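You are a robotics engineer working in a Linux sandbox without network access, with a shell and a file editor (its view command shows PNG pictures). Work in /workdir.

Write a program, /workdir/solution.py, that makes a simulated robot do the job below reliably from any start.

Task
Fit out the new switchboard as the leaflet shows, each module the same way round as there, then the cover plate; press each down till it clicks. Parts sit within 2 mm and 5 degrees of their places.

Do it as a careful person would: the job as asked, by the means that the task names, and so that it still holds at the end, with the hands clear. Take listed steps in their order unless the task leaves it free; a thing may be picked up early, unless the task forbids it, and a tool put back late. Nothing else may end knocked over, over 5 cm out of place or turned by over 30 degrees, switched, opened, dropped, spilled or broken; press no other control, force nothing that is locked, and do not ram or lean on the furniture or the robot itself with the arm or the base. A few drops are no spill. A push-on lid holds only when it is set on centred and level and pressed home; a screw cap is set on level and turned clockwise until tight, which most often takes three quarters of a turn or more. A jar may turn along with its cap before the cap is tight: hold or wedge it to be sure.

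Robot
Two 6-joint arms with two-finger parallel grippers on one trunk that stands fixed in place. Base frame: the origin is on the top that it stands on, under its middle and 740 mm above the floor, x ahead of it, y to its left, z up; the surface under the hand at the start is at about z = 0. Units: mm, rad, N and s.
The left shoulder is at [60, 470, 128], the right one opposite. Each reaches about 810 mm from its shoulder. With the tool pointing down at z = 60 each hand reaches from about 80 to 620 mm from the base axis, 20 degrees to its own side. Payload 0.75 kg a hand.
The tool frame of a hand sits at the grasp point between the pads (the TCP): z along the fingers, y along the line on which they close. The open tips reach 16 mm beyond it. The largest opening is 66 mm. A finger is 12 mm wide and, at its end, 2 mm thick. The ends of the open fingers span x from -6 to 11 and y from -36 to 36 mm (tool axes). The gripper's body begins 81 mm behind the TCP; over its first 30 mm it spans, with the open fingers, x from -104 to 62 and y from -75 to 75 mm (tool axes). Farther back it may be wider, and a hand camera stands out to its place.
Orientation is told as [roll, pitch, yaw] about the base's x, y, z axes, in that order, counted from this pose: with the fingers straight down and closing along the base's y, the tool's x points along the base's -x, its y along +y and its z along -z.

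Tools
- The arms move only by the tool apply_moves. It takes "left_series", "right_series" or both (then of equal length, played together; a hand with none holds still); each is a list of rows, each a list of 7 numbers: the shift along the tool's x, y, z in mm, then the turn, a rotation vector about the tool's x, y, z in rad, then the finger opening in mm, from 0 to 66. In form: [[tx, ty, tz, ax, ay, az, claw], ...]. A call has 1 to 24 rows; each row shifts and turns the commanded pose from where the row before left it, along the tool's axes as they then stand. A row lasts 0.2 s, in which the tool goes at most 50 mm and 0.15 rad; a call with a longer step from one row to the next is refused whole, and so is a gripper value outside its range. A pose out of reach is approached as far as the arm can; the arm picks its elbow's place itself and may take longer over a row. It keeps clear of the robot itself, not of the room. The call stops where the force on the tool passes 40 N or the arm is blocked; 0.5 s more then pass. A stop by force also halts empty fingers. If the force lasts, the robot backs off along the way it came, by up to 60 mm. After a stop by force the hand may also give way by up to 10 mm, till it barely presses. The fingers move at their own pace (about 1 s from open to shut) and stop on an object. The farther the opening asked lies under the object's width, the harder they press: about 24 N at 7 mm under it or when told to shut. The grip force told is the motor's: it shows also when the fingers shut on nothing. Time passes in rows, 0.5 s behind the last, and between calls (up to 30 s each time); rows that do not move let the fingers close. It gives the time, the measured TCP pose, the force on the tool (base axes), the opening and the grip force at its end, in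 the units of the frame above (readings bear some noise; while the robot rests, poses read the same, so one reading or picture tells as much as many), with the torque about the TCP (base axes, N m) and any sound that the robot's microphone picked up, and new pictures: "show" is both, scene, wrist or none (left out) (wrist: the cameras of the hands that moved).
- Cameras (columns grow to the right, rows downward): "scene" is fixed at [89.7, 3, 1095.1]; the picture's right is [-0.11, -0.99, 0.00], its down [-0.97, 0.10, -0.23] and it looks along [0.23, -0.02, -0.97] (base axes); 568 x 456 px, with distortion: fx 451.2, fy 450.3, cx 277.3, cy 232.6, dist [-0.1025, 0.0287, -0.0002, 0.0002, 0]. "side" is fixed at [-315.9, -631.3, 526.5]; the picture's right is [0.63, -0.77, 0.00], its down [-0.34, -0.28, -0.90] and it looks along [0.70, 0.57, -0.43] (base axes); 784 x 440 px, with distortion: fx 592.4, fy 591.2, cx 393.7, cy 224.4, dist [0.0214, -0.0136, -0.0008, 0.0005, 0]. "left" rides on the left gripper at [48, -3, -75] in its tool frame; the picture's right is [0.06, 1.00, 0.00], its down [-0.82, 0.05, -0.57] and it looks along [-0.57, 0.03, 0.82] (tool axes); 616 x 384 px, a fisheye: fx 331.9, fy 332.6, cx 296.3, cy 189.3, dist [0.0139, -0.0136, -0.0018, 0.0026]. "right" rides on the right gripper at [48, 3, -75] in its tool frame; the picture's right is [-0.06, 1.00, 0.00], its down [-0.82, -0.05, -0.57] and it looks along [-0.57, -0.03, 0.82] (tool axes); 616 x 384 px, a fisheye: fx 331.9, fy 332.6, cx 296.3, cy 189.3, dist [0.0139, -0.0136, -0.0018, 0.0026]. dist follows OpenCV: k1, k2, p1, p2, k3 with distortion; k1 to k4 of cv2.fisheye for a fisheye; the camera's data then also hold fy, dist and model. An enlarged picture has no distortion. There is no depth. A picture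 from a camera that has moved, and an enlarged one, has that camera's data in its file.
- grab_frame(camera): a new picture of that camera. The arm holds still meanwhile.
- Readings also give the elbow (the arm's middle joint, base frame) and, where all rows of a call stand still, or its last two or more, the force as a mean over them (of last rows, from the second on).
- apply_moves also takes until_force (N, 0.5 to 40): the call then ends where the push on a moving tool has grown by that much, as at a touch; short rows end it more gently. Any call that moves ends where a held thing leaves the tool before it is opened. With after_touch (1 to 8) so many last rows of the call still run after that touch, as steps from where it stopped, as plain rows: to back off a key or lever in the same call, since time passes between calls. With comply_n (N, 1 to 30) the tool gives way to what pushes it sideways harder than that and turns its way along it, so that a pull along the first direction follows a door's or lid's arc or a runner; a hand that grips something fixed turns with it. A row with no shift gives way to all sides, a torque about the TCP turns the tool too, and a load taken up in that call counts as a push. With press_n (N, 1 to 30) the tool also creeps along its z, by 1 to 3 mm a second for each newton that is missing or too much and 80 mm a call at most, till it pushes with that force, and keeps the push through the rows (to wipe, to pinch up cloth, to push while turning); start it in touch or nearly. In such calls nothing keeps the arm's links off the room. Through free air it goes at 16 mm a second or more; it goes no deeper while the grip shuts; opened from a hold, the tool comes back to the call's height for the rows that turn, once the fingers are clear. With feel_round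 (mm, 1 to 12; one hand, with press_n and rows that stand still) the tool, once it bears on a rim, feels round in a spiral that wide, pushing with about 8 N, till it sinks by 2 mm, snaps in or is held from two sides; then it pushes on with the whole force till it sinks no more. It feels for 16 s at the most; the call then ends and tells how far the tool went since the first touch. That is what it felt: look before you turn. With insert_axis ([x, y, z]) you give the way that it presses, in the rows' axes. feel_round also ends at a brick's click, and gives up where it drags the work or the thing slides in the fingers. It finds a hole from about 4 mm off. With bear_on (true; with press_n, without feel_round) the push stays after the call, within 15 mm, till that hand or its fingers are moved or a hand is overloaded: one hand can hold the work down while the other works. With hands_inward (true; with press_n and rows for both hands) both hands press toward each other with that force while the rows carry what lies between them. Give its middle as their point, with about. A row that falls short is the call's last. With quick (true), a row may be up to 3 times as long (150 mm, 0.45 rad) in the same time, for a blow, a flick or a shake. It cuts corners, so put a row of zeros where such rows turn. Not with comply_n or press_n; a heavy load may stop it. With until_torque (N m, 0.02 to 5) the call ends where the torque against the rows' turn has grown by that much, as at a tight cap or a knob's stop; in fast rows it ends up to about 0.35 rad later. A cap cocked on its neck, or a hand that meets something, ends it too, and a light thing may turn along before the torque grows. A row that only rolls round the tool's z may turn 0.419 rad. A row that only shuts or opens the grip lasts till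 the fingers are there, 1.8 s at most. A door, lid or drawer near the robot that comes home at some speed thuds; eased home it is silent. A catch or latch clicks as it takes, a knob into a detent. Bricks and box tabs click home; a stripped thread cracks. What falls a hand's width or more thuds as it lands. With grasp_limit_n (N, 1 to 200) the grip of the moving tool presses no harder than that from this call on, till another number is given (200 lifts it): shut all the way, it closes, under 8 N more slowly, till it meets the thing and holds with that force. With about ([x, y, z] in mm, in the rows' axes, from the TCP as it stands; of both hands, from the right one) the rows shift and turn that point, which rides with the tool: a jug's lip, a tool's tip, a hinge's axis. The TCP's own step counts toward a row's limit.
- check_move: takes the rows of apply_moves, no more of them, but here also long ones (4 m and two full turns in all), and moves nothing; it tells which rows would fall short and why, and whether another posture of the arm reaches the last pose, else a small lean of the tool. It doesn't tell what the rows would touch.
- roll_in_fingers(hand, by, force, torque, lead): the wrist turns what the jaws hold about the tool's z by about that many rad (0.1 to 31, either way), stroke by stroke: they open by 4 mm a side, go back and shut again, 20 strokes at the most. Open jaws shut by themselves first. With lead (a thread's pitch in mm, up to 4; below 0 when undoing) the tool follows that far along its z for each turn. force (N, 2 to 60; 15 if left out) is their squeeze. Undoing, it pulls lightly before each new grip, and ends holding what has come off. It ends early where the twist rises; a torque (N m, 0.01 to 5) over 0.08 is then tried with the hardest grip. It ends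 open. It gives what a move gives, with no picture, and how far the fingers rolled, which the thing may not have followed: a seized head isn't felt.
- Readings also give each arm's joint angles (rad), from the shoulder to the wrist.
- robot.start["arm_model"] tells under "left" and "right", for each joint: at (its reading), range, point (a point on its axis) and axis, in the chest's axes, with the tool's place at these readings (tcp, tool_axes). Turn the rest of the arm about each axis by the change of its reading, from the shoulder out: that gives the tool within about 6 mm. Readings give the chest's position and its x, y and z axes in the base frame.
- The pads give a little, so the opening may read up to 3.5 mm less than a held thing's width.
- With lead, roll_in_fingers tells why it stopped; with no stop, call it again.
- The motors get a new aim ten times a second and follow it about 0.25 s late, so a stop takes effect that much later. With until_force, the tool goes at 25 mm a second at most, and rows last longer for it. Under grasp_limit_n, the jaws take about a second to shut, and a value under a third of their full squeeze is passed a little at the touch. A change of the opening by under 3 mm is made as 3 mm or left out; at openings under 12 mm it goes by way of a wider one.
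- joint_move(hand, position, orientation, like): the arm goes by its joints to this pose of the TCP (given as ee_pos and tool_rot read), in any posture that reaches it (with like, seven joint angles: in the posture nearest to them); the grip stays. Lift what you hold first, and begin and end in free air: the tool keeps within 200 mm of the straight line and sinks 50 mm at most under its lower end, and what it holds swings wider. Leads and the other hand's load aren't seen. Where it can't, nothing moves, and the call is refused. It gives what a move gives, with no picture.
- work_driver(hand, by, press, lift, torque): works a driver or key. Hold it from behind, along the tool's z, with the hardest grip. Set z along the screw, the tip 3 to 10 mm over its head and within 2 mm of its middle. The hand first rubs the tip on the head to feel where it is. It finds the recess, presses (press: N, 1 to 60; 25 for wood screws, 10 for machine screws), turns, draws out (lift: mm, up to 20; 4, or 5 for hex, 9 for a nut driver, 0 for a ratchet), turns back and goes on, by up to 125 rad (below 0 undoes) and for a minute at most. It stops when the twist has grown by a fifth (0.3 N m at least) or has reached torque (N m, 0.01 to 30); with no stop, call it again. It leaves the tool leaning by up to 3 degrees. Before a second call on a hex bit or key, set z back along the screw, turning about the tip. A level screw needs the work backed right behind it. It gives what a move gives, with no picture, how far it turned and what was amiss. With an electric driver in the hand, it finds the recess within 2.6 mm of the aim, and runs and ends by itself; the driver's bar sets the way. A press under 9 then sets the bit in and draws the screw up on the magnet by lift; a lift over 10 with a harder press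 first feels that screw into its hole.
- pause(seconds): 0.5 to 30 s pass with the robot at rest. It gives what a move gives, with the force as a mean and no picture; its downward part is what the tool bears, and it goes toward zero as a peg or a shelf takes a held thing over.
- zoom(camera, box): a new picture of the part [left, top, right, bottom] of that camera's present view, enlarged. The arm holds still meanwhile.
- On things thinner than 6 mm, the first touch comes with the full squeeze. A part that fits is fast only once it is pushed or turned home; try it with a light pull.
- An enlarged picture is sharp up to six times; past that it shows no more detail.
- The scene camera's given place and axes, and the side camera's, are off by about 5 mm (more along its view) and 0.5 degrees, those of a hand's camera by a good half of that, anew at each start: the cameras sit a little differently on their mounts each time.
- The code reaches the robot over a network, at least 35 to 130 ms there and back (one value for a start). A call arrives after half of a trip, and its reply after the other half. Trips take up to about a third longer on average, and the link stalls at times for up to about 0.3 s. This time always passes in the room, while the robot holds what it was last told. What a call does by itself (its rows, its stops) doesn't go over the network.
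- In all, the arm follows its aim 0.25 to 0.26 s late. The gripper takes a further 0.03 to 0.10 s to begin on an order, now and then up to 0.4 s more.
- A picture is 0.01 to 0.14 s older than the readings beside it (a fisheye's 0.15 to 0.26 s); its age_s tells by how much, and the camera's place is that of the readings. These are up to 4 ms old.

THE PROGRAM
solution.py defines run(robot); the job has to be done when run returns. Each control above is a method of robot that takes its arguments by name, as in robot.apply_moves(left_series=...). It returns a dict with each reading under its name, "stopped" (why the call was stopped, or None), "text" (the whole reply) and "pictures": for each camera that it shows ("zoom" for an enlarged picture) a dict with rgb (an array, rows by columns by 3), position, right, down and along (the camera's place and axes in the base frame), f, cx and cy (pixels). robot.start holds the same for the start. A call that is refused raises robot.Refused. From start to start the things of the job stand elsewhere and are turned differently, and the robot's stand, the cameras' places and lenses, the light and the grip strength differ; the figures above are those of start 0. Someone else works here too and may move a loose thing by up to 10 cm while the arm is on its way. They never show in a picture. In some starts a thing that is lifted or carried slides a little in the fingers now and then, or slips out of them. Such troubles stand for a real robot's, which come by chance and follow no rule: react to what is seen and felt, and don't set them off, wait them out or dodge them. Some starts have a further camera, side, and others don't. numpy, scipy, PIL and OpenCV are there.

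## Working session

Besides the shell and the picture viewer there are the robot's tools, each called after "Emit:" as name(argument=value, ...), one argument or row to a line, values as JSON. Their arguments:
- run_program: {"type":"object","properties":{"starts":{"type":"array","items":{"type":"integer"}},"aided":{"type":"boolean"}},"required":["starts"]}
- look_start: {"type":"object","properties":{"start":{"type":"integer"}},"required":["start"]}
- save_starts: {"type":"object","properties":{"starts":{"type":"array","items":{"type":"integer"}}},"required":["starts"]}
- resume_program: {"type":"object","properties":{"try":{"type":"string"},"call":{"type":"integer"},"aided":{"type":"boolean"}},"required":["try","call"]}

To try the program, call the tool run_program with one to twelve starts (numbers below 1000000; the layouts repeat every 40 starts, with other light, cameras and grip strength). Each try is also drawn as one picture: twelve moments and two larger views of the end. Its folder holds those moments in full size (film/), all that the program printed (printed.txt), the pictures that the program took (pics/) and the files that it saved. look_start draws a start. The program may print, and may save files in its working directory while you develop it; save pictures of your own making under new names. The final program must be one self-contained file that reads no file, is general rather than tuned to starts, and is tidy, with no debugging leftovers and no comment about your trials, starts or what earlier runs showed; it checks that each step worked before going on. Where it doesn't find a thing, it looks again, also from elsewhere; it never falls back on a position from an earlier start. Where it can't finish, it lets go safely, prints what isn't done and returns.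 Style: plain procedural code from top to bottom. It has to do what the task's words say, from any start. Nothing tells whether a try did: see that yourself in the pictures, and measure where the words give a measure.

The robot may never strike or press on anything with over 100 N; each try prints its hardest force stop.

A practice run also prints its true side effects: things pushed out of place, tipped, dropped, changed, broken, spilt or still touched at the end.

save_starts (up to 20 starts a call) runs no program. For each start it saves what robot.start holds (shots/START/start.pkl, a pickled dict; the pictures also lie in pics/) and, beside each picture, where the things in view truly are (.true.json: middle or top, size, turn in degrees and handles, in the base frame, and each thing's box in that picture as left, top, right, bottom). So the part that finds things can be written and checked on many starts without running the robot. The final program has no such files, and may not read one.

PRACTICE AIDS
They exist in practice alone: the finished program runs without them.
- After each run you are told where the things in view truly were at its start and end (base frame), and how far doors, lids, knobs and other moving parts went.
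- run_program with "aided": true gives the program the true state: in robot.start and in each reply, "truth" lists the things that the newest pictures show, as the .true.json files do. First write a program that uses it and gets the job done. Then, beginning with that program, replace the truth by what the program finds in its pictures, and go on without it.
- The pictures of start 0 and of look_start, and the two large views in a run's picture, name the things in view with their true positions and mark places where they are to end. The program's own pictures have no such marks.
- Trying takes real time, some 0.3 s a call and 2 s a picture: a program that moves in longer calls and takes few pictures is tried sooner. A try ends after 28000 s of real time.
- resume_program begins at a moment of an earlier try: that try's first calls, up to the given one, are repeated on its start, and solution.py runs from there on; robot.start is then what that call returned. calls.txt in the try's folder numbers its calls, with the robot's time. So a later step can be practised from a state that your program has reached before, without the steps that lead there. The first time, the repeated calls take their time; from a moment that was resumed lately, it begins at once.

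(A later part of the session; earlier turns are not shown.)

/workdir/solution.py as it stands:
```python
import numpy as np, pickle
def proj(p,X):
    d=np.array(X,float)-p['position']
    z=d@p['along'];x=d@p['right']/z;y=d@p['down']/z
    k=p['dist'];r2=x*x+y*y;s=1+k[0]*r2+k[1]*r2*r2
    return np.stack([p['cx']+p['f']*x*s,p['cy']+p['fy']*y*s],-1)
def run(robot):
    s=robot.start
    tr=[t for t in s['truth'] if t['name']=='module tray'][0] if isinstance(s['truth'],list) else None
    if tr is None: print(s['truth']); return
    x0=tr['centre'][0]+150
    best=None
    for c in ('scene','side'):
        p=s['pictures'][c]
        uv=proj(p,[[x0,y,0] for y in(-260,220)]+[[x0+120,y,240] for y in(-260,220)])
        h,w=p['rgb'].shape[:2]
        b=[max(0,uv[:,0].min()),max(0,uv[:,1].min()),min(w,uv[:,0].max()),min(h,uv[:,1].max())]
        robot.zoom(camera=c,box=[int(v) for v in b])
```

Emit:
run_program(
  starts=[1,11,13,19,25,30],
  aided=true,
)

```text
start 1: the program ran to its end; ended at 0 s after 2 calls; force stops 0; side effects: none; picture: runs/004_start1/film.png
truly, at the start (base frame, mm): switchboard box middle [296.0, -33.0, 24.0], turned -168.0 degrees; white switch module middle [421.0, 380.0, 20.0], turned -93.0 degrees; white switch module middle [327.0, 224.0, 20.0], turned -93.0 degrees; white switch module middle [416.0, 274.0, 20.0], turned -93.0 degrees; white switch module middle [335.0, 385.0, 20.0], turned -93.0 degrees; fan regulator module middle [324.0, 164.0, 24.0], turned -93.0 degrees; pilot lamp module middle [418.0, 327.0, 19.0], turned -93.0 degrees; red switch module middle [330.0, 279.0, 20.0], turned -93.0 degrees; socket module middle [410.0, 160.0, 18.0], turned -93.0 degrees; charger module middle [413.0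, 219.0, 18.0], turned -93.0 degrees; blank module middle [332.0, 332.0, 18.0], turned -93.0 degrees; cover plate middle [427.0, -418.0, 21.0], turned 160.0 degrees; cover tray middle [338.0, -374.0, 9.0], turned -66.0 degrees; module tray middle [372.0, 268.0, 6.0], turned -93.0 degrees; folded yellow baby t-shirt middle [270.0, -755.0, 30.0], turned -89.0 degrees; folded yellow baby t-shirt middle [278.0, -752.0, 10.0], turned -91.0 degrees
truly, at the end (base frame, mm): switchboard box middle [296.0, -33.0, 24.0], turned -168.0 degrees; white switch module middle [421.0, 380.0, 20.0], turned -93.0 degrees; white switch module middle [327.0, 224.0, 20.0], turned -93.0 degrees; white switch module middle [416.0, 274.0, 20.0], turned -93.0 degrees; white switch module middle [335.0, 385.0, 20.0], turned -93.0 degrees; fan regulator module middle [324.0, 164.0, 24.0], turned -93.0 degrees; pilot lamp module middle [418.0, 327.0, 19.0], turned -93.0 degrees; red switch module middle [330.0, 279.0, 20.0], turned -93.0 degrees; socket module middle [410.0, 160.0, 18.0], turned -93.0 degrees; charger module middle [413.0, 219.0, 18.0], turned -93.0 degrees; blank module middle [332.0, 332.0, 18.0], turned -93.0 degrees; cover plate middle [427.0, -418.0, 21.0], turned 160.0 degrees; cover tray middle [338.0, -374.0, 9.0], turned -66.0 degrees; module tray middle [372.0, 268.0, 6.0], turned -93.0 degrees; folded yellow baby t-shirt middle [270.0, -755.0, 30.0], turned -89.0 degrees; folded yellow baby t-shirt middle [278.0, -752.0, 10.0], turned -91.0 degrees

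start 11: the program ran to its end; ended at 0 s after 2 calls; force stops 0; side effects: none; picture: runs/004_start11/film.png
truly, at the start (base frame, mm): switchboard box middle [280.0, -17.0, 24.0], turned 94.0 degrees; white switch module middle [382.0, 411.0, 20.0], turned -76.0 degrees; white switch module middle [338.0, 235.0, 20.0], turned -76.0 degrees; white switch module middle [408.0, 309.0, 20.0], turned -76.0 degrees; white switch module middle [299.0, 391.0, 20.0], turned -76.0 degrees; fan regulator module middle [352.0, 176.0, 24.0], turned -76.0 degrees; pilot lamp module middle [395.0, 360.0, 19.0], turned -76.0 degrees; red switch module middle [325.0, 288.0, 20.0], turned -76.0 degrees; socket module middle [436.0, 197.0, 18.0], turned -76.0 degrees; charger module middle [421.0, 255.0, 18.0], turned -76.0 degrees; blank module middle [312.0, 339.0, 18.0], turned -76.0 degrees; cover plate middle [268.0, -303.0, 22.0], turned -74.0 degrees; cover tray middle [307.0, -306.0, 9.0], turned -101.0 degrees; module tray middle [368.0, 290.0, 6.0], turned -76.0 degrees; folded yellow baby t-shirt middle [270.0, -755.0, 30.0], turned -89.0 degrees; folded yellow baby t-shirt middle [278.0, -752.0, 10.0], turned -91.0 degrees
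truly, at the end (base frame, mm): switchboard box middle [280.0, -17.0, 24.0], turned 94.0 degrees; white switch module middle [382.0, 411.0, 20.0], turned -76.0 degrees; white switch module middle [338.0, 235.0, 20.0], turned -76.0 degrees; white switch module middle [408.0, 309.0, 20.0], turned -76.0 degrees; white switch module middle [299.0, 391.0, 20.0], turned -76.0 degrees; fan regulator module middle [352.0, 176.0, 24.0], turned -76.0 degrees; pilot lamp module middle [395.0, 360.0, 19.0], turned -76.0 degrees; red switch module middle [325.0, 288.0, 20.0], turned -76.0 degrees; socket module middle [436.0, 197.0, 18.0], turned -76.0 degrees; charger module middle [421.0, 255.0, 18.0], turned -76.0 degrees; blank module middle [312.0, 339.0, 18.0], turned -76.0 degrees; cover plate middle [268.0, -303.0, 22.0], turned -74.0 degrees; cover tray middle [307.0, -306.0, 9.0], turned -101.0 degrees; module tray middle [368.0, 290.0, 6.0], turned -76.0 degrees; folded yellow baby t-shirt middle [270.0, -755.0, 30.0], turned -89.0 degrees; folded yellow baby t-shirt middle [278.0, -752.0, 10.0], turned -91.0 degrees

start 13: the program ran to its end; ended at 0 s after 2 calls; force stops 0; side effects: none; picture: runs/004_start13/film.png
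truly, at the start (base frame, mm): switchboard box middle [251.0, -32.0, 24.0], turned -69.0 degrees; white switch module middle [410.0, 410.0, 20.0], turned -86.0 degrees; white switch module middle [337.0, 243.0, 20.0], turned -86.0 degrees; white switch module middle [418.0, 304.0, 20.0], turned -86.0 degrees; white switch module middle [325.0, 404.0, 20.0], turned -86.0 degrees; fan regulator module middle [341.0, 183.0, 24.0], turned -86.0 degrees; pilot lamp module middle [414.0, 357.0, 19.0], turned -86.0 degrees; red switch module middle [333.0, 298.0, 20.0], turned -86.0 degrees; socket module middle [427.0, 190.0, 18.0], turned -86.0 degrees; charger module middle [422.0, 250.0, 18.0], turned -86.0 degrees; blank module middle [329.0, 351.0, 18.0], turned -86.0 degrees; cover plate middle [441.0, -391.0, 21.0], turned 105.0 degrees; cover tray middle [354.0, -344.0, 9.0], turned -72.0 degrees; folded yellow baby t-shirt middle [270.0, -755.0, 30.0], turned -89.0 degrees; folded yellow baby t-shirt middle [278.0, -752.0, 10.0], turned -91.0 degrees; module tray middle [376.0, 292.0, 6.0], turned -86.0 degrees
truly, at the end (base frame, mm): switchboard box middle [251.0, -32.0, 24.0], turned -69.0 degrees; white switch module middle [410.0, 410.0, 20.0], turned -86.0 degrees; white switch module middle [337.0, 243.0, 20.0], turned -86.0 degrees; white switch module middle [418.0, 304.0, 20.0], turned -86.0 degrees; white switch module middle [325.0, 404.0, 20.0], turned -86.0 degrees; fan regulator module middle [341.0, 183.0, 24.0], turned -86.0 degrees; pilot lamp module middle [414.0, 357.0, 19.0], turned -86.0 degrees; red switch module middle [333.0, 298.0, 20.0], turned -86.0 degrees; socket module middle [427.0, 190.0, 18.0], turned -86.0 degrees;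 charger module middle [422.0, 250.0, 18.0], turned -86.0 degrees; blank module middle [329.0, 351.0, 18.0], turned -86.0 degrees; cover plate middle [441.0, -391.0, 21.0], turned 105.0 degrees; cover tray middle [354.0, -344.0, 9.0], turned -72.0 degrees; folded yellow baby t-shirt middle [270.0, -755.0, 30.0], turned -89.0 degrees; folded yellow baby t-shirt middle [278.0, -752.0, 10.0], turned -91.0 degrees; module tray middle [376.0, 292.0, 6.0], turned -86.0 degrees

start 19: the program ran to its end; ended at 0 s after 2 calls; force stops 0; side effects: none; picture: runs/004_start19/film.png
truly, at the start (base frame, mm): switchboard box middle [314.0, 18.0, 24.0], turned -10.0 degrees; white switch module middle [398.0, 408.0, 20.0], turned -93.0 degrees; white switch module middle [304.0, 252.0, 20.0], turned -93.0 degrees; white switch module middle [393.0, 303.0, 20.0], turned -93.0 degrees; white switch module middle [312.0, 413.0, 20.0], turned -93.0 degrees; fan regulator module middle [301.0, 192.0, 24.0], turned -93.0 degrees; pilot lamp module middle [396.0, 356.0, 19.0], turned -93.0 degrees; red switch module middle [307.0, 307.0, 20.0], turned -93.0 degrees; socket module middle [387.0, 188.0, 18.0], turned -93.0 degrees; charger module middle [390.0, 248.0, 18.0], turned -93.0 degrees; blank module middle [310.0, 360.0, 18.0], turned -93.0 degrees; cover plate middle [396.0, -326.0, 18.0], turned -166.0 degrees; cover tray middle [320.0, -263.0, 9.0], turned -91.0 degrees; module tray middle [349.0, 296.0, 6.0], turned -93.0 degrees; folded yellow baby t-shirt middle [220.0, -705.0, 30.0], turned -89.0 degrees; folded yellow baby t-shirt middle [228.0, -702.0, 10.0], turned -91.0 degrees
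truly, at the end (base frame, mm): switchboard box middle [314.0, 18.0, 24.0], turned -10.0 degrees; white switch module middle [398.0, 408.0, 20.0], turned -93.0 degrees; white switch module middle [304.0, 252.0, 20.0], turned -93.0 degrees; white switch module middle [393.0, 303.0, 20.0], turned -93.0 degrees; white switch module middle [312.0, 413.0, 20.0], turned -93.0 degrees; fan regulator module middle [301.0, 192.0, 24.0], turned -93.0 degrees; pilot lamp module middle [396.0, 356.0, 19.0], turned -93.0 degrees; red switch module middle [307.0, 307.0, 20.0], turned -93.0 degrees; socket module middle [387.0, 188.0, 18.0], turned -93.0 degrees; charger module middle [390.0, 248.0, 18.0], turned -93.0 degrees; blank module middle [310.0, 360.0, 18.0], turned -93.0 degrees; cover plate middle [396.0, -326.0, 18.0], turned -166.0 degrees; cover tray middle [320.0, -263.0, 9.0], turned -91.0 degrees; module tray middle [349.0, 296.0, 6.0], turned -93.0 degrees; folded yellow baby t-shirt middle [220.0, -705.0, 30.0], turned -89.0 degrees; folded yellow baby t-shirt middle [228.0, -702.0, 10.0], turned -91.0 degrees

start 25: the program ran to its end; ended at 0 s after 2 calls; force stops 0; side effects: none; picture: runs/004_start25/film.png
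truly, at the start (base frame, mm): switchboard box middle [261.0, 21.0, 24.0], turned -165.0 degrees; white switch module middle [316.0, 442.0, 20.0], turned -89.0 degrees; white switch module middle [234.0, 279.0, 20.0], turned -89.0 degrees; white switch module middle [318.0, 336.0, 20.0], turned -89.0 degrees; white switch module middle [230.0, 440.0, 20.0], turned -89.0 degrees; fan regulator module middle [235.0, 219.0, 24.0], turned -89.0 degrees; pilot lamp module middle [317.0, 389.0, 19.0], turned -89.0 degrees; red switch module middle [232.0, 334.0, 20.0], turned -89.0 degrees; socket module middle [321.0, 221.0, 18.0], turned -89.0 degrees; charger module middle [320.0, 281.0, 18.0], turned -89.0 degrees; blank module middle [231.0, 387.0, 18.0], turned -89.0 degrees; cover plate middle [175.0, -248.0, 22.0], turned 133.0 degrees; module tray middle [276.0, 326.0, 6.0], turned -89.0 degrees; cover tray middle [223.0, -253.0, 9.0], turned -85.0 degrees; folded yellow baby t-shirt middle [170.0, -705.0, 30.0], turned -89.0 degrees; folded yellow baby t-shirt middle [178.0, -702.0, 10.0], turned -91.0 degrees
truly, at the end (base frame, mm): switchboard box middle [261.0, 21.0, 24.0], turned -165.0 degrees; white switch module middle [316.0, 442.0, 20.0], turned -89.0 degrees; white switch module middle [234.0, 279.0, 20.0], turned -89.0 degrees; white switch module middle [318.0, 336.0, 20.0], turned -89.0 degrees; white switch module middle [230.0, 440.0, 20.0], turned -89.0 degrees; fan regulator module middle [235.0, 219.0, 24.0], turned -89.0 degrees; pilot lamp module middle [317.0, 389.0, 19.0], turned -89.0 degrees; red switch module middle [232.0, 334.0, 20.0], turned -89.0 degrees; socket module middle [321.0, 221.0, 18.0], turned -89.0 degrees;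 charger module middle [320.0, 281.0, 18.0], turned -89.0 degrees; blank module middle [231.0, 387.0, 18.0], turned -89.0 degrees; cover plate middle [175.0, -248.0, 22.0], turned 133.0 degrees; module tray middle [276.0, 326.0, 6.0], turned -89.0 degrees; cover tray middle [223.0, -253.0, 9.0], turned -85.0 degrees; folded yellow baby t-shirt middle [170.0, -705.0, 30.0], turned -89.0 degrees; folded yellow baby t-shirt middle [178.0, -702.0, 10.0], turned -91.0 degrees

start 30: the program ran to its end; ended at 0 s after 2 calls; force stops 0; side effects: none; picture: runs/004_start30/film.png
truly, at the start (base frame, mm): switchboard box middle [310.0, -12.0, 24.0], turned -10.0 degrees; white switch module middle [395.0, 397.0, 20.0], turned -77.0 degrees; white switch module middle [346.0, 222.0, 20.0], turned -77.0 degrees; white switch module middle [418.0, 294.0, 20.0], turned -77.0 degrees; white switch module middle [311.0, 379.0, 20.0], turned -77.0 degrees; fan regulator module middle [359.0, 163.0, 24.0], turned -77.0 degrees; pilot lamp module middle [406.0, 346.0, 19.0], turned -77.0 degrees; red switch module middle [334.0, 275.0, 20.0], turned -77.0 degrees; socket module middle [443.0, 182.0, 18.0], turned -77.0 degrees; charger module middle [430.0, 240.0, 18.0], turned -77.0 degrees; blank module middle [322.0, 327.0, 18.0], turned -77.0 degrees; cover plate middle [242.0, -239.0, 16.0], turned -17.0 degrees; module tray middle [378.0, 276.0, 6.0], turned -77.0 degrees; cover tray middle [335.0, -296.0, 9.0], turned -109.0 degrees; folded yellow baby t-shirt middle [270.0, -755.0, 30.0], turned -89.0 degrees; folded yellow baby t-shirt middle [278.0, -752.0, 10.0], turned -91.0 degrees
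truly, at the end (base frame, mm): switchboard box middle [310.0, -12.0, 24.0], turned -10.0 degrees; white switch module middle [395.0, 397.0, 20.0], turned -77.0 degrees; white switch module middle [346.0, 222.0, 20.0], turned -77.0 degrees; white switch module middle [418.0, 294.0, 20.0], turned -77.0 degrees; white switch module middle [311.0, 379.0, 20.0], turned -77.0 degrees; fan regulator module middle [359.0, 163.0, 24.0], turned -77.0 degrees; pilot lamp module middle [406.0, 346.0, 19.0], turned -77.0 degrees; red switch module middle [334.0, 275.0, 20.0], turned -77.0 degrees; socket module middle [443.0, 182.0, 18.0], turned -77.0 degrees; charger module middle [430.0, 240.0, 18.0], turned -77.0 degrees; blank module middle [322.0, 327.0, 18.0], turned -77.0 degrees; cover plate middle [242.0, -239.0, 16.0], turned -17.0 degrees; module tray middle [378.0, 276.0, 6.0], turned -77.0 degrees; cover tray middle [335.0, -296.0, 9.0], turned -109.0 degrees; folded yellow baby t-shirt middle [270.0, -755.0, 30.0], turned -89.0 degrees; folded yellow baby t-shirt middle [278.0, -752.0, 10.0], turned -91.0 degrees
```

```bash
cd /workdir; python3 -c "
import cv2,glob,numpy as np
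ims=[cv2.resize(cv2.imread(f'runs/004_start{s}/pics/001_zoom.png'),(640,512),interpolation=cv2.INTER_CUBIC) for s in (1,11,13,19,25,30)]
cv2.imwrite('v/a.png',np.vstack([np.hstack(ims[:3]),np.hstack(ims[3:])]))"
```

```text
(no output)
```

View /workdir/v/a.png

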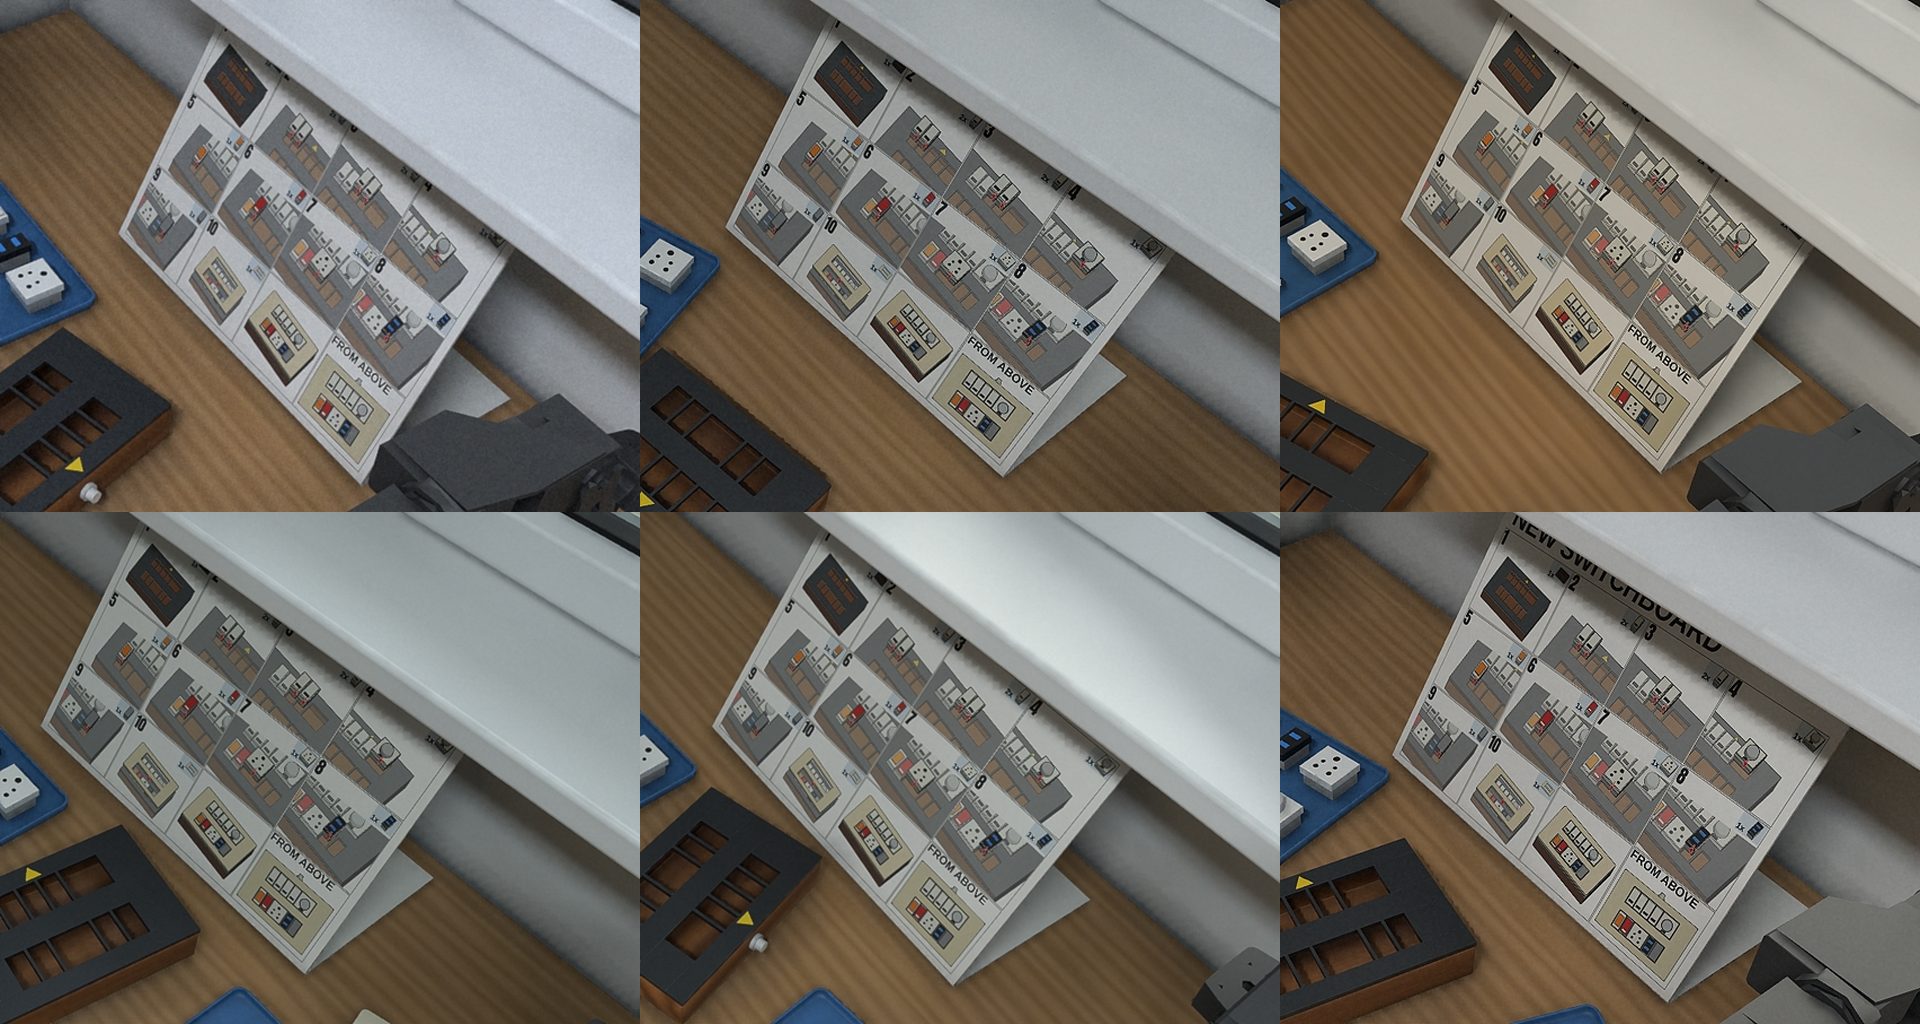

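```bash
cd /workdir; mkdir -p dev; cat > dev/lib0.py <<'E'
import numpy as np, pickle
from scipy.spatial.transform import Rotation as Rot
np.set_printoptions(precision=2,suppress=True,linewidth=200)
R0=np.diag([-1.,1,-1])
LOG=[]
def T_of(p,rpy):
    T=np.eye(4);T[:3,:3]=Rot.from_euler('xyz',rpy).as_matrix()@R0;T[:3,3]=p;return T
def meas(r,h): return T_of(r[h+'_ee_pos'],r[h+'_tool_rot'])
def rows_to(A,B,g,step=40,rstep=0.12,nmin=1):
    d=B[:3,3]-A[:3,3];w=Rot.from_matrix(A[:3,:3].T@B[:3,:3]).as_rotvec()
    n=int(max(nmin,np.ceil(np.linalg.norm(d)/step),np.ceil(np.linalg.norm(w)/rstep)))
    R=A[:3,:3];rows=[]
    for i in range(n):
        rows.append([*map(float,R.T@d/n),*map(float,w/n),float(g)]);R=R@Rot.from_rotvec(w/n).as_matrix()
    return rows
S={}
def init(robot):
    S['r']=robot
    for h in('left','right'): S[h]=meas(robot.start,h);S[h+'g']=66
    LOG.append(('start',robot.start))
def go(h,B,g=None,tag='',show='none',hold=0,step=40,quiet=False,**kw):
    if g is None:g=S[h+'g']
    rows=rows_to(S[h],B,g,step)+[[0,0,0,0,0,0,g]]*hold
    while rows:
        r=S['r'].apply_moves(**{h+'_series':rows[:24]},show=show if len(rows)<=24 else 'none',**kw);rows=rows[24:]
    S[h]=B.copy();S[h+'g']=g
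    M=meas(r,h)
    LOG.append((tag,r,B.copy()))
    if not quiet: print(tag,f"t={r['time']:.1f}",'cmd',B[:3,3],'err',M[:3,3]-B[:3,3],'rot',np.degrees(Rot.from_matrix(M[:3,:3]@B[:3,:3].T).as_rotvec()),'F',r[h+'_wrist_force'],'gap',r[h+'_finger_gap'],r['stopped'] or '')
    return r
def shift(h,d):
    B=S[h].copy();B[:3,3]+=d;return B
def zoom(c,b,tag=''):
    r=S['r'].zoom(camera=c,box=b);LOG.append((tag,r));return r
def grab(c,tag=''):
    r=S['r'].grab_frame(camera=c);LOG.append((tag,r));return r
def dump(): pickle.dump(LOG,open('log.pkl','wb'))
E
cat dev/lib0.py - > solution.py <<'E'
def run(robot):
    init(robot)
    zoom('scene',[215,190,335,286],'box');zoom('scene',[85,185,222,295],'tray');zoom('scene',[335,180,465,295],'cover')
    zoom('side',[540,20,784,270],'grip')
    zoom('scene',[440,85,568,190],'grip')
    h='left'
    for i in range(2): r=go(h,S[h],tag='zero')
    print(r['text'])
    go(h,T_of([400,290,140],[0,0,0]),tag='tray',hold=2);grab('left','tray')
    go(h,S[h],tag='zero')
    go(h,T_of([400,290,140],[0,0,np.pi/2]),tag='tray90',hold=2);grab('left','tray90')
    go(h,T_of([330,290,70],[0,0,np.pi/2]),tag='tray90',hold=2);grab('left','tray90low')
    go(h,T_of([330,290,140],[0,0,np.pi/2]),tag='tray90',hold=2)
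    go(h,T_of([333,-13,120],[0,0,-np.pi/2]),tag='box',hold=2);grab('left','box')
    go(h,T_of([300,-13,90],[0,0,-np.pi/2]),tag='box',hold=2);grab('left','boxlow')
    for ax in range(3):
        for sg in (1,-1):
            for k in range(6):
                d=np.zeros(3);d[ax]=sg*1.0
                go(h,shift(h,d),tag=f'step{ax}{sg}')
    go(h,T_of([200,200,120],[0,0,0]),tag='free',hold=2);grab('left','g66')
    go(h,S[h],g=44,tag='g',hold=6);grab('left','g44')
    go(h,S[h],g=22,tag='g',hold=6);grab('left','g22')
    r=go(h,S[h],g=0,tag='g',hold=6);grab('left','g0')
    print(r['text'])
    dump()
E
```

```text
(no output)
```

Emit:
run_program(
  starts=[0],
)

```text
start 0: the program ran to its end; ended at 60 s after 64 calls; force stops 0; side effects: none; picture: runs/005_start0/film.png
truly, at the start (base frame, mm): switchboard box middle [333.0, -13.0, 24.0], turned -88.0 degrees; white switch module middle [407.0, 405.0, 20.0], turned -87.0 degrees; white switch module middle [329.0, 239.0, 20.0], turned -87.0 degrees; white switch module middle [412.0, 299.0, 20.0], turned -87.0 degrees; white switch module middle [321.0, 400.0, 20.0], turned -87.0 degrees; fan regulator module middle [332.0, 180.0, 24.0], turned -87.0 degrees; pilot lamp module middle [409.0, 352.0, 19.0], turned -87.0 degrees; red switch module middle [326.0, 294.0, 20.0], turned -87.0 degrees; socket module middle [418.0, 184.0, 18.0], turned -87.0 degrees; charger module middle [415.0, 244.0, 18.0], turned -87.0 degrees; blank module middle [323.0, 347.0, 18.0], turned -87.0 degrees; cover plate middle [293.0, -314.0, 17.0], turned -12.0 degrees; cover tray middle [369.0, -347.0, 9.0], turned -112.0 degrees; module tray middle [369.0, 288.0, 6.0], turned -87.0 degrees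; folded yellow baby t-shirt middle [270.0, -755.0, 30.0], turned -89.0 degrees; folded yellow baby t-shirt middle [278.0, -752.0, 10.0], turned -91.0 degrees
truly, at the end (base frame, mm): switchboard box middle [333.0, -13.0, 24.0], turned -88.0 degrees; white switch module middle [407.0, 405.0, 20.0], turned -87.0 degrees; white switch module middle [329.0, 239.0, 20.0], turned -87.0 degrees; white switch module middle [412.0, 299.0, 20.0], turned -87.0 degrees; white switch module middle [321.0, 400.0, 20.0], turned -87.0 degrees; fan regulator module middle [332.0, 180.0, 24.0], turned -87.0 degrees; pilot lamp module middle [409.0, 352.0, 19.0], turned -87.0 degrees; red switch module middle [326.0, 294.0, 20.0], turned -87.0 degrees; socket module middle [418.0, 184.0, 18.0], turned -87.0 degrees; charger module middle [415.0, 244.0, 18.0], turned -87.0 degrees; blank module middle [323.0, 347.0, 18.0], turned -87.0 degrees; cover plate middle [293.0, -314.0, 17.0], turned -12.0 degrees; module tray middle [369.0, 288.0, 6.0], turned -87.0 degrees; cover tray middle [369.0, -347.0, 9.0], turned -112.0 degrees; folded yellow baby t-shirt middle [270.0, -755.0, 30.0], turned -89.0 degrees; folded yellow baby t-shirt middle [278.0, -752.0, 10.0], turned -91.0 degrees
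 F [-6.2, 13.4, -2.9] gap 66.0 
step21 t=41.4 cmd [300. -13.  92.] err [ 2.   2.  -2.6] rot [ 0.86 -0.12 -0.13] F [-6.9, 13.4, -2.7] gap 66.0 
step21 t=42.2 cmd [300. -13.  93.] err [ 2.2  1.9 -1.6] rot [ 0.86 -0.12 -0.13] F [-4.1, 11.0, -1.8] gap 66.0 
step21 t=43.0 cmd [300. -13.  94.] err [ 2.2  1.8 -1.9] rot [ 0.86 -0.12 -0.13] F [-6.5, 14.3, -3.0] gap 66.0 
step21 t=43.8 cmd [300. -13.  95.] err [ 2.3  1.7 -1.9] rot [ 0.86 -0.12 -0.13] F [-6.7, 14.7, -3.4] gap 66.0 
step21 t=44.5 cmd [300. -13.  96.] err [ 2.1  1.9 -2.3] rot [ 0.97 -0.   -0.13] F [-6.9, 13.6, -2.5] gap 66.0 
step2-1 t=45.3 cmd [300. -13.  95.] err [ 2.1  1.8 -1.3] rot [ 0.97 -0.   -0.13] F [-4.8, 9.6, -1.1] gap 66.0 
step2-1 t=46.1 cmd [300. -13.  94.] err [ 2.2  1.8 -0.3] rot [ 0.97 -0.   -0.13] F [-3.3, 7.7, 0.4] gap 66.0 
step2-1 t=46.9 cmd [300. -13.  93.] err [2.5 1.3 0.6] rot [ 0.8  -0.12 -0.13] F [-2.8, 4.5, 1.7] gap 66.0 
step2-1 t=47.7 cmd [300. -13.  92.] err [2.8 0.4 0.6] rot [ 0.63 -0.23 -0.07] F [1.9, -4.3, 2.7] gap 66.0 
step2-1 t=48.5 cmd [300. -13.  91.] err [2.8 0.4 1.4] rot [ 0.63 -0.23 -0.07] F [2.2, -3.0, 3.6] gap 66.0 
step2-1 t=49.3 cmd [300. -13.  90.] err [ 2.4  0.8 -1. ] rot [ 0.69 -0.23 -0.07] F [-0.4, 1.7, 0.3] gap 66.0 
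free t=53.1 cmd [200. 200. 120.] err [ 3.  -2.1 -3.3] rot [ 0.69 -0.12 -0.4 ] F [4.0, -8.2, -1.1] gap 66.0 
g t=55.4 cmd [200. 200. 120.] err [ 3.2 -0.9 -3.6] rot [ 0.69 -0.12 -0.17] F [3.4, -7.9, 0.2] gap 44.0 
g t=57.9 cmd [200. 200. 120.] err [ 3.1 -0.1 -3.9] rot [ 0.69 -0.17 -0.29] F [4.0, -7.2, 0.5] gap 22.0 
g t=60.4 cmd [200. 200. 120.] err [ 2.8  0.1 -3.7] rot [ 0.69 -0.12 -0.11] F [1.5, -4.7, -3.2] gap 0.0 
time: 60.4
left_ee_pos: [202.8, 200.1, 116.3]
left_tool_rot: [0.012, -0.002, -0.002]
left_wrist_force: [1.5, -4.7, -3.2]
left_mean force: [2.1, -4.1, -2.18]
left_torque: [-0.14, -0.15, -0.02]
left_finger_gap: 0.0
left_gripper_force: 18.4
left_joint angles: [1.089, -0.094, 0.0, 2.063, -0.007, 1.183, 1.089]
left_elbow: [73.9, 443.1, 432.0]
right_ee_pos: [394.8, -469.6, 203.2]
right_tool_rot: [-0.002, 0.014, 0.005]
right_wrist_force: [-0.3, 0.1, 0.0]
right_mean force: [0.07, -0.26, 0.06]
right_torque: [-0.02, 0.01, 0.01]
right_finger_gap: 66.0
right_gripper_force: 0.1
right_joint angles: [0.002, -0.068, 0.0, 1.733, -0.002, 1.489, -0.003]
right_elbow: [99.0, -469.8, 430.8]
left joints allow a turn about the tool's z of: [4.014, -1.92]
chest position: [-0.1, -0.0, 128.1]
chest axes: [[1.0, 0.0, 0.0], [0.0, 1.0, 0.0], [0.0, 0.0, 1.0]]
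```

```bash
cd /workdir; R=runs/005_start0; grep -E "^(zero|tray|box|step)" $R/printed.txt | cut -c1-130; ls $R $R/pics | tr '\n' ' '; cat > dev/mont.py <<'E'
import sys,cv2,numpy as np
def mont(ims,cols,scale=1,out='/workdir/v/a.png',labels=None):
    ims=[cv2.resize(i,None,fx=scale,fy=scale,interpolation=cv2.INTER_CUBIC if scale>1 else cv2.INTER_AREA) for i in ims]
    H=max(i.shape[0] for i in ims);W=max(i.shape[1] for i in ims)
    ims=[cv2.copyMakeBorder(i,0,H-i.shape[0],0,W-i.shape[1],0) for i in ims]
    if labels:
        for i,l in zip(ims,labels): cv2.putText(i,str(l),(4,16),0,0.55,(0,255,255),1,cv2.LINE_AA)
    while len(ims)%cols: ims.append(np.zeros_like(ims[0]))
    cv2.imwrite(out,np.vstack([np.hstack(ims[i:i+cols]) for i in range(0,len(ims),cols)]))
if __name__=='__main__':
    mont([cv2.imread(f) for f in sys.argv[3:]],int(sys.argv[1]),float(sys.argv[2]),labels=[f.split('/')[-1][:-4] for f in sys.argv[3:]])
E
python3 dev/mont.py 3 1 $R/pics/*zoom.png; cp v/a.png v/b.png;  python3 dev/mont.py 3 1 $(ls $R/pics/*left.png | tail -n +2)
```

```text
zero t=1.3 cmd [338.  379.6 300.3] err [0.  0.1 0. ] rot [0. 0. 0.] F [1.0, -0.3, 1.7] gap 66.0 
zero t=2.1 cmd [338.  379.6 300.3] err [ 0.   0.1 -0.1] rot [0. 0. 0.] F [1.0, 0.6, 0.5] gap 66.0 
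tray t=4.1 cmd [400. 290. 140.] err [-0.4  0.5  4.1] rot [-0.11 -0.4   0.11] F [0.1, 0.3, 2.6] gap 66.0 
zero t=5.0 cmd [400. 290. 140.] err [-0.4  0.5  3.6] rot [-0.11 -0.4   0.17] F [-0.2, 1.2, 2.6] gap 66.0 
tray90 t=8.8 cmd [400. 290. 140.] err [-0.3  0.3  0.7] rot [0.11 0.11 0.13] F [-3.9, 2.0, -0.4] gap 66.0 
tray90 t=10.5 cmd [330. 290.  70.] err [ 2.  -1.5 -4. ] rot [0.63 0.69 0.13] F [8.7, -4.0, -1.1] gap 66.0 
tray90 t=12.0 cmd [330. 290. 140.] err [ 1.3 -0.4 -9.5] rot [0.63 0.69 0.19] F [0.0, 0.2, -5.1] gap 66.0 
box t=19.1 cmd [333. -13. 120.] err [ 1.3  2.3 -1.1] rot [ 0.4  -0.23  0.1 ] F [-9.6, 16.4, -4.5] gap 66.0 
box t=20.6 cmd [300. -13.  90.] err [ -1.3   0.3 -12.7] rot [ 1.61  0.28 -0.29] F [8.2, -17.9, 0.3] gap 66.0 
step01 t=21.4 cmd [301. -13.  90.] err [ -2.3   0.3 -12.6] rot [ 1.61  0.28 -0.29] F [8.0, -17.1, 0.8] gap 66.0 
step01 t=22.2 cmd [302. -13.  90.] err [ -1.8   0.8 -12.9] rot [ 1.49  0.28 -0.18] F [5.8, -11.5, -0.2] gap 66.0 
step01 t=23.0 cmd [303. -13.  90.] err [ -2.1   1.4 -12.7] rot [ 1.6   0.29 -0.06] F [-0.4, 1.1, -3.7] gap 66.0 
step01 t=23.8 cmd [304. -13.  90.] err [ -1.7   1.9 -12.4] rot [ 1.55  0.28 -0.12] F [-3.0, 4.0, -3.8] gap 66.0 
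step01 t=24.7 cmd [305. -13.  90.] err [-1.1  1.9 -8.5] rot [ 1.38  0.23 -0.18] F [-3.9, 8.1, -2.6] gap 66.0 
step01 t=25.5 cmd [306. -13.  90.] err [-0.6  1.4 -4.1] rot [ 1.2   0.11 -0.18] F [-5.4, 12.3, -2.7] gap 66.0 
step0-1 t=26.3 cmd [305. -13.  90.] err [ 0.4  1.3 -3.7] rot [ 1.2   0.11 -0.18] F [-5.4, 11.5, -2.1] gap 66.0 
step0-1 t=27.1 cmd [304. -13.  90.] err [ 1.5  1.2 -3.7] rot [ 1.09  0.11 -0.18] F [-3.1, 5.1, -0.9] gap 66.0 
step0-1 t=27.9 cmd [303. -13.  90.] err [ 2.5  1.2 -3.7] rot [ 1.09  0.11 -0.18] F [0.0, -1.2, 0.5] gap 66.0 
step0-1 t=28.7 cmd [302. -13.  90.] err [ 2.5  0.8 -5.8] rot [ 1.2   0.11 -0.13] F [5.6, -9.6, 2.6] gap 66.0 
step0-1 t=29.5 cmd [301. -13.  90.] err [ 2.4  1.5 -8. ] rot [ 1.38  0.17 -0.07] F [6.0, -12.3, 1.4] gap 66.0 
step0-1 t=30.3 cmd [300. -13.  90.] err [ 3.2  1.5 -8. ] rot [ 1.38  0.17 -0.07] F [4.6, -8.8, 1.5] gap 66.0 
step11 t=31.1 cmd [300. -12.  90.] err [ 2.7  1.  -9.1] rot [ 1.49  0.17 -0.12] F [8.2, -13.3, 1.3] gap 66.0 
step11 t=31.8 cmd [300. -11.  90.] err [  2.4   0.7 -10.4] rot [ 1.72  0.28 -0.12] F [7.7, -16.0, 0.8] gap 66.0 
step11 t=32.6 cmd [300. -10.  90.] err [  1.7   1.7 -13.3] rot [ 2.01  0.51 -0.06] F [7.9, -18.0, -0.5] gap 66.0 
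step11 t=33.4 cmd [300.  -9.  90.] err [  1.6   0.8 -13.4] rot [ 1.89  0.51 -0.06] F [9.0, -17.8, 0.3] gap 66.0 
step11 t=34.2 cmd [300.  -8.  90.] err [  0.8   1.  -13.4] rot [ 1.89  0.51 -0.06] F [8.8, -18.0, 0.2] gap 66.0 
step11 t=35.0 cmd [300.  -7.  90.] err [  0.4   1.  -12.9] rot [ 2.01  0.51 -0.06] F [8.5, -17.0, 0.7] gap 66.0 
step1-1 t=35.8 cmd [300.  -8.  90.] err [  0.4   2.  -12.8] rot [ 2.01  0.51 -0.06] F [7.1, -12.9, -0.8] gap 66.0 
step1-1 t=36.6 cmd [300.  -9.  90.] err [  0.4   3.  -12.6] rot [ 1.89  0.51 -0.12] F [1.5, -3.1, -2.8] gap 66.0 
step1-1 t=37.4 cmd [300. -10.  90.] err [  0.8   3.1 -11.3] rot [ 1.72  0.29 -0.06] F [-3.7, 5.5, -3.7] gap 66.0 
step1-1 t=38.2 cmd [300. -11.  90.] err [ 1.2  3.2 -8.5] rot [ 1.49  0.17 -0.07] F [-3.5, 7.2, -4.4] gap 66.0 
step1-1 t=39.0 cmd [300. -12.  90.] err [ 1.8  2.6 -5.4] rot [ 1.2   0.11 -0.13] F [-4.9, 11.2, -2.1] gap 66.0 
step1-1 t=39.8 cmd [300. -13.  90.] err [ 1.8  3.5 -5.3] rot [ 1.2   0.11 -0.13] F [-3.7, 9.9, -2.0] gap 66.0 
step21 t=40.6 cmd [300. -13.  91.] err [ 2.   2.4 -3.4] rot [ 0.97 -0.   -0.13] F [-6.2, 13.4, -2.9] gap 66.0 
step21 t=41.4 cmd [300. -13.  92.] err [ 2.   2.  -2.6] rot [ 0.86 -0.12 -0.13] F [-6.9, 13.4, -2.7] gap 66.0 
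step21 t=42.2 cmd [300. -13.  93.] err [ 2.2  1.9 -1.6] rot [ 0.86 -0.12 -0.13] F [-4.1, 11.0, -1.8] gap 66.0 
step21 t=43.0 cmd [300. -13.  94.] err [ 2.2  1.8 -1.9] rot [ 0.86 -0.12 -0.13] F [-6.5, 14.3, -3.0] gap 66.0 
step21 t=43.8 cmd [300. -13.  95.] err [ 2.3  1.7 -1.9] rot [ 0.86 -0.12 -0.13] F [-6.7, 14.7, -3.4] gap 66.0 
step21 t=44.5 cmd [300. -13.  96.] err [ 2.1  1.9 -2.3] rot [ 0.97 -0.   -0.13] F [-6.9, 13.6, -2.5] gap 66.0 
step2-1 t=45.3 cmd [300. -13.  95.] err [ 2.1  1.8 -1.3] rot [ 0.97 -0.   -0.13] F [-4.8, 9.6, -1.1] gap 66.0 
step2-1 t=46.1 cmd [300. -13.  94.] err [ 2.2  1.8 -0.3] rot [ 0.97 -0.   -0.13] F [-3.3, 7.7, 0.4] gap 66.0 
step2-1 t=46.9 cmd [300. -13.  93.] err [2.5 1.3 0.6] rot [ 0.8  -0.12 -0.13] F [-2.8, 4.5, 1.7] gap 66.0 
step2-1 t=47.7 cmd [300. -13.  92.] err [2.8 0.4 0.6] rot [ 0.63 -0.23 -0.07] F [1.9, -4.3, 2.7] gap 66.0 
step2-1 t=48.5 cmd [300. -13.  91.] err [2.8 0.4 1.4] rot [ 0.63 -0.23 -0.07] F [2.2, -3.0, 3.6] gap 66.0 
step2-1 t=49.3 cmd [300. -13.  90.] err [ 2.4  0.8 -1. ] rot [ 0.69 -0.23 -0.07] F [-0.4, 1.7, 0.3] gap 66.0 
runs/005_start0: calls.txt film film.png log.pkl pics printed.txt solution.py  runs/005_start0/pics: 000_left.json 000_left.png 000_right.json 000_right.png 000_scene.json 000_scene.png 000_side.json 000_side.png 001_zoom.json 001_zoom.png 002_zoom.json 002_zoom.png 003_zoom.json 003_zoom.png 004_zoom.json 004_zoom.png 005_zoom.json 005_zoom.png 009_left.json 009_left.png 013_left.json 013_left.png 016_left.json 016_left.png 021_left.json 021_left.png 023_left.json 023_left.png 067_left.json 067_left.png 069_left.json 069_left.png 071_left.json 071_left.png 074_left.json 074_left.png 
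```

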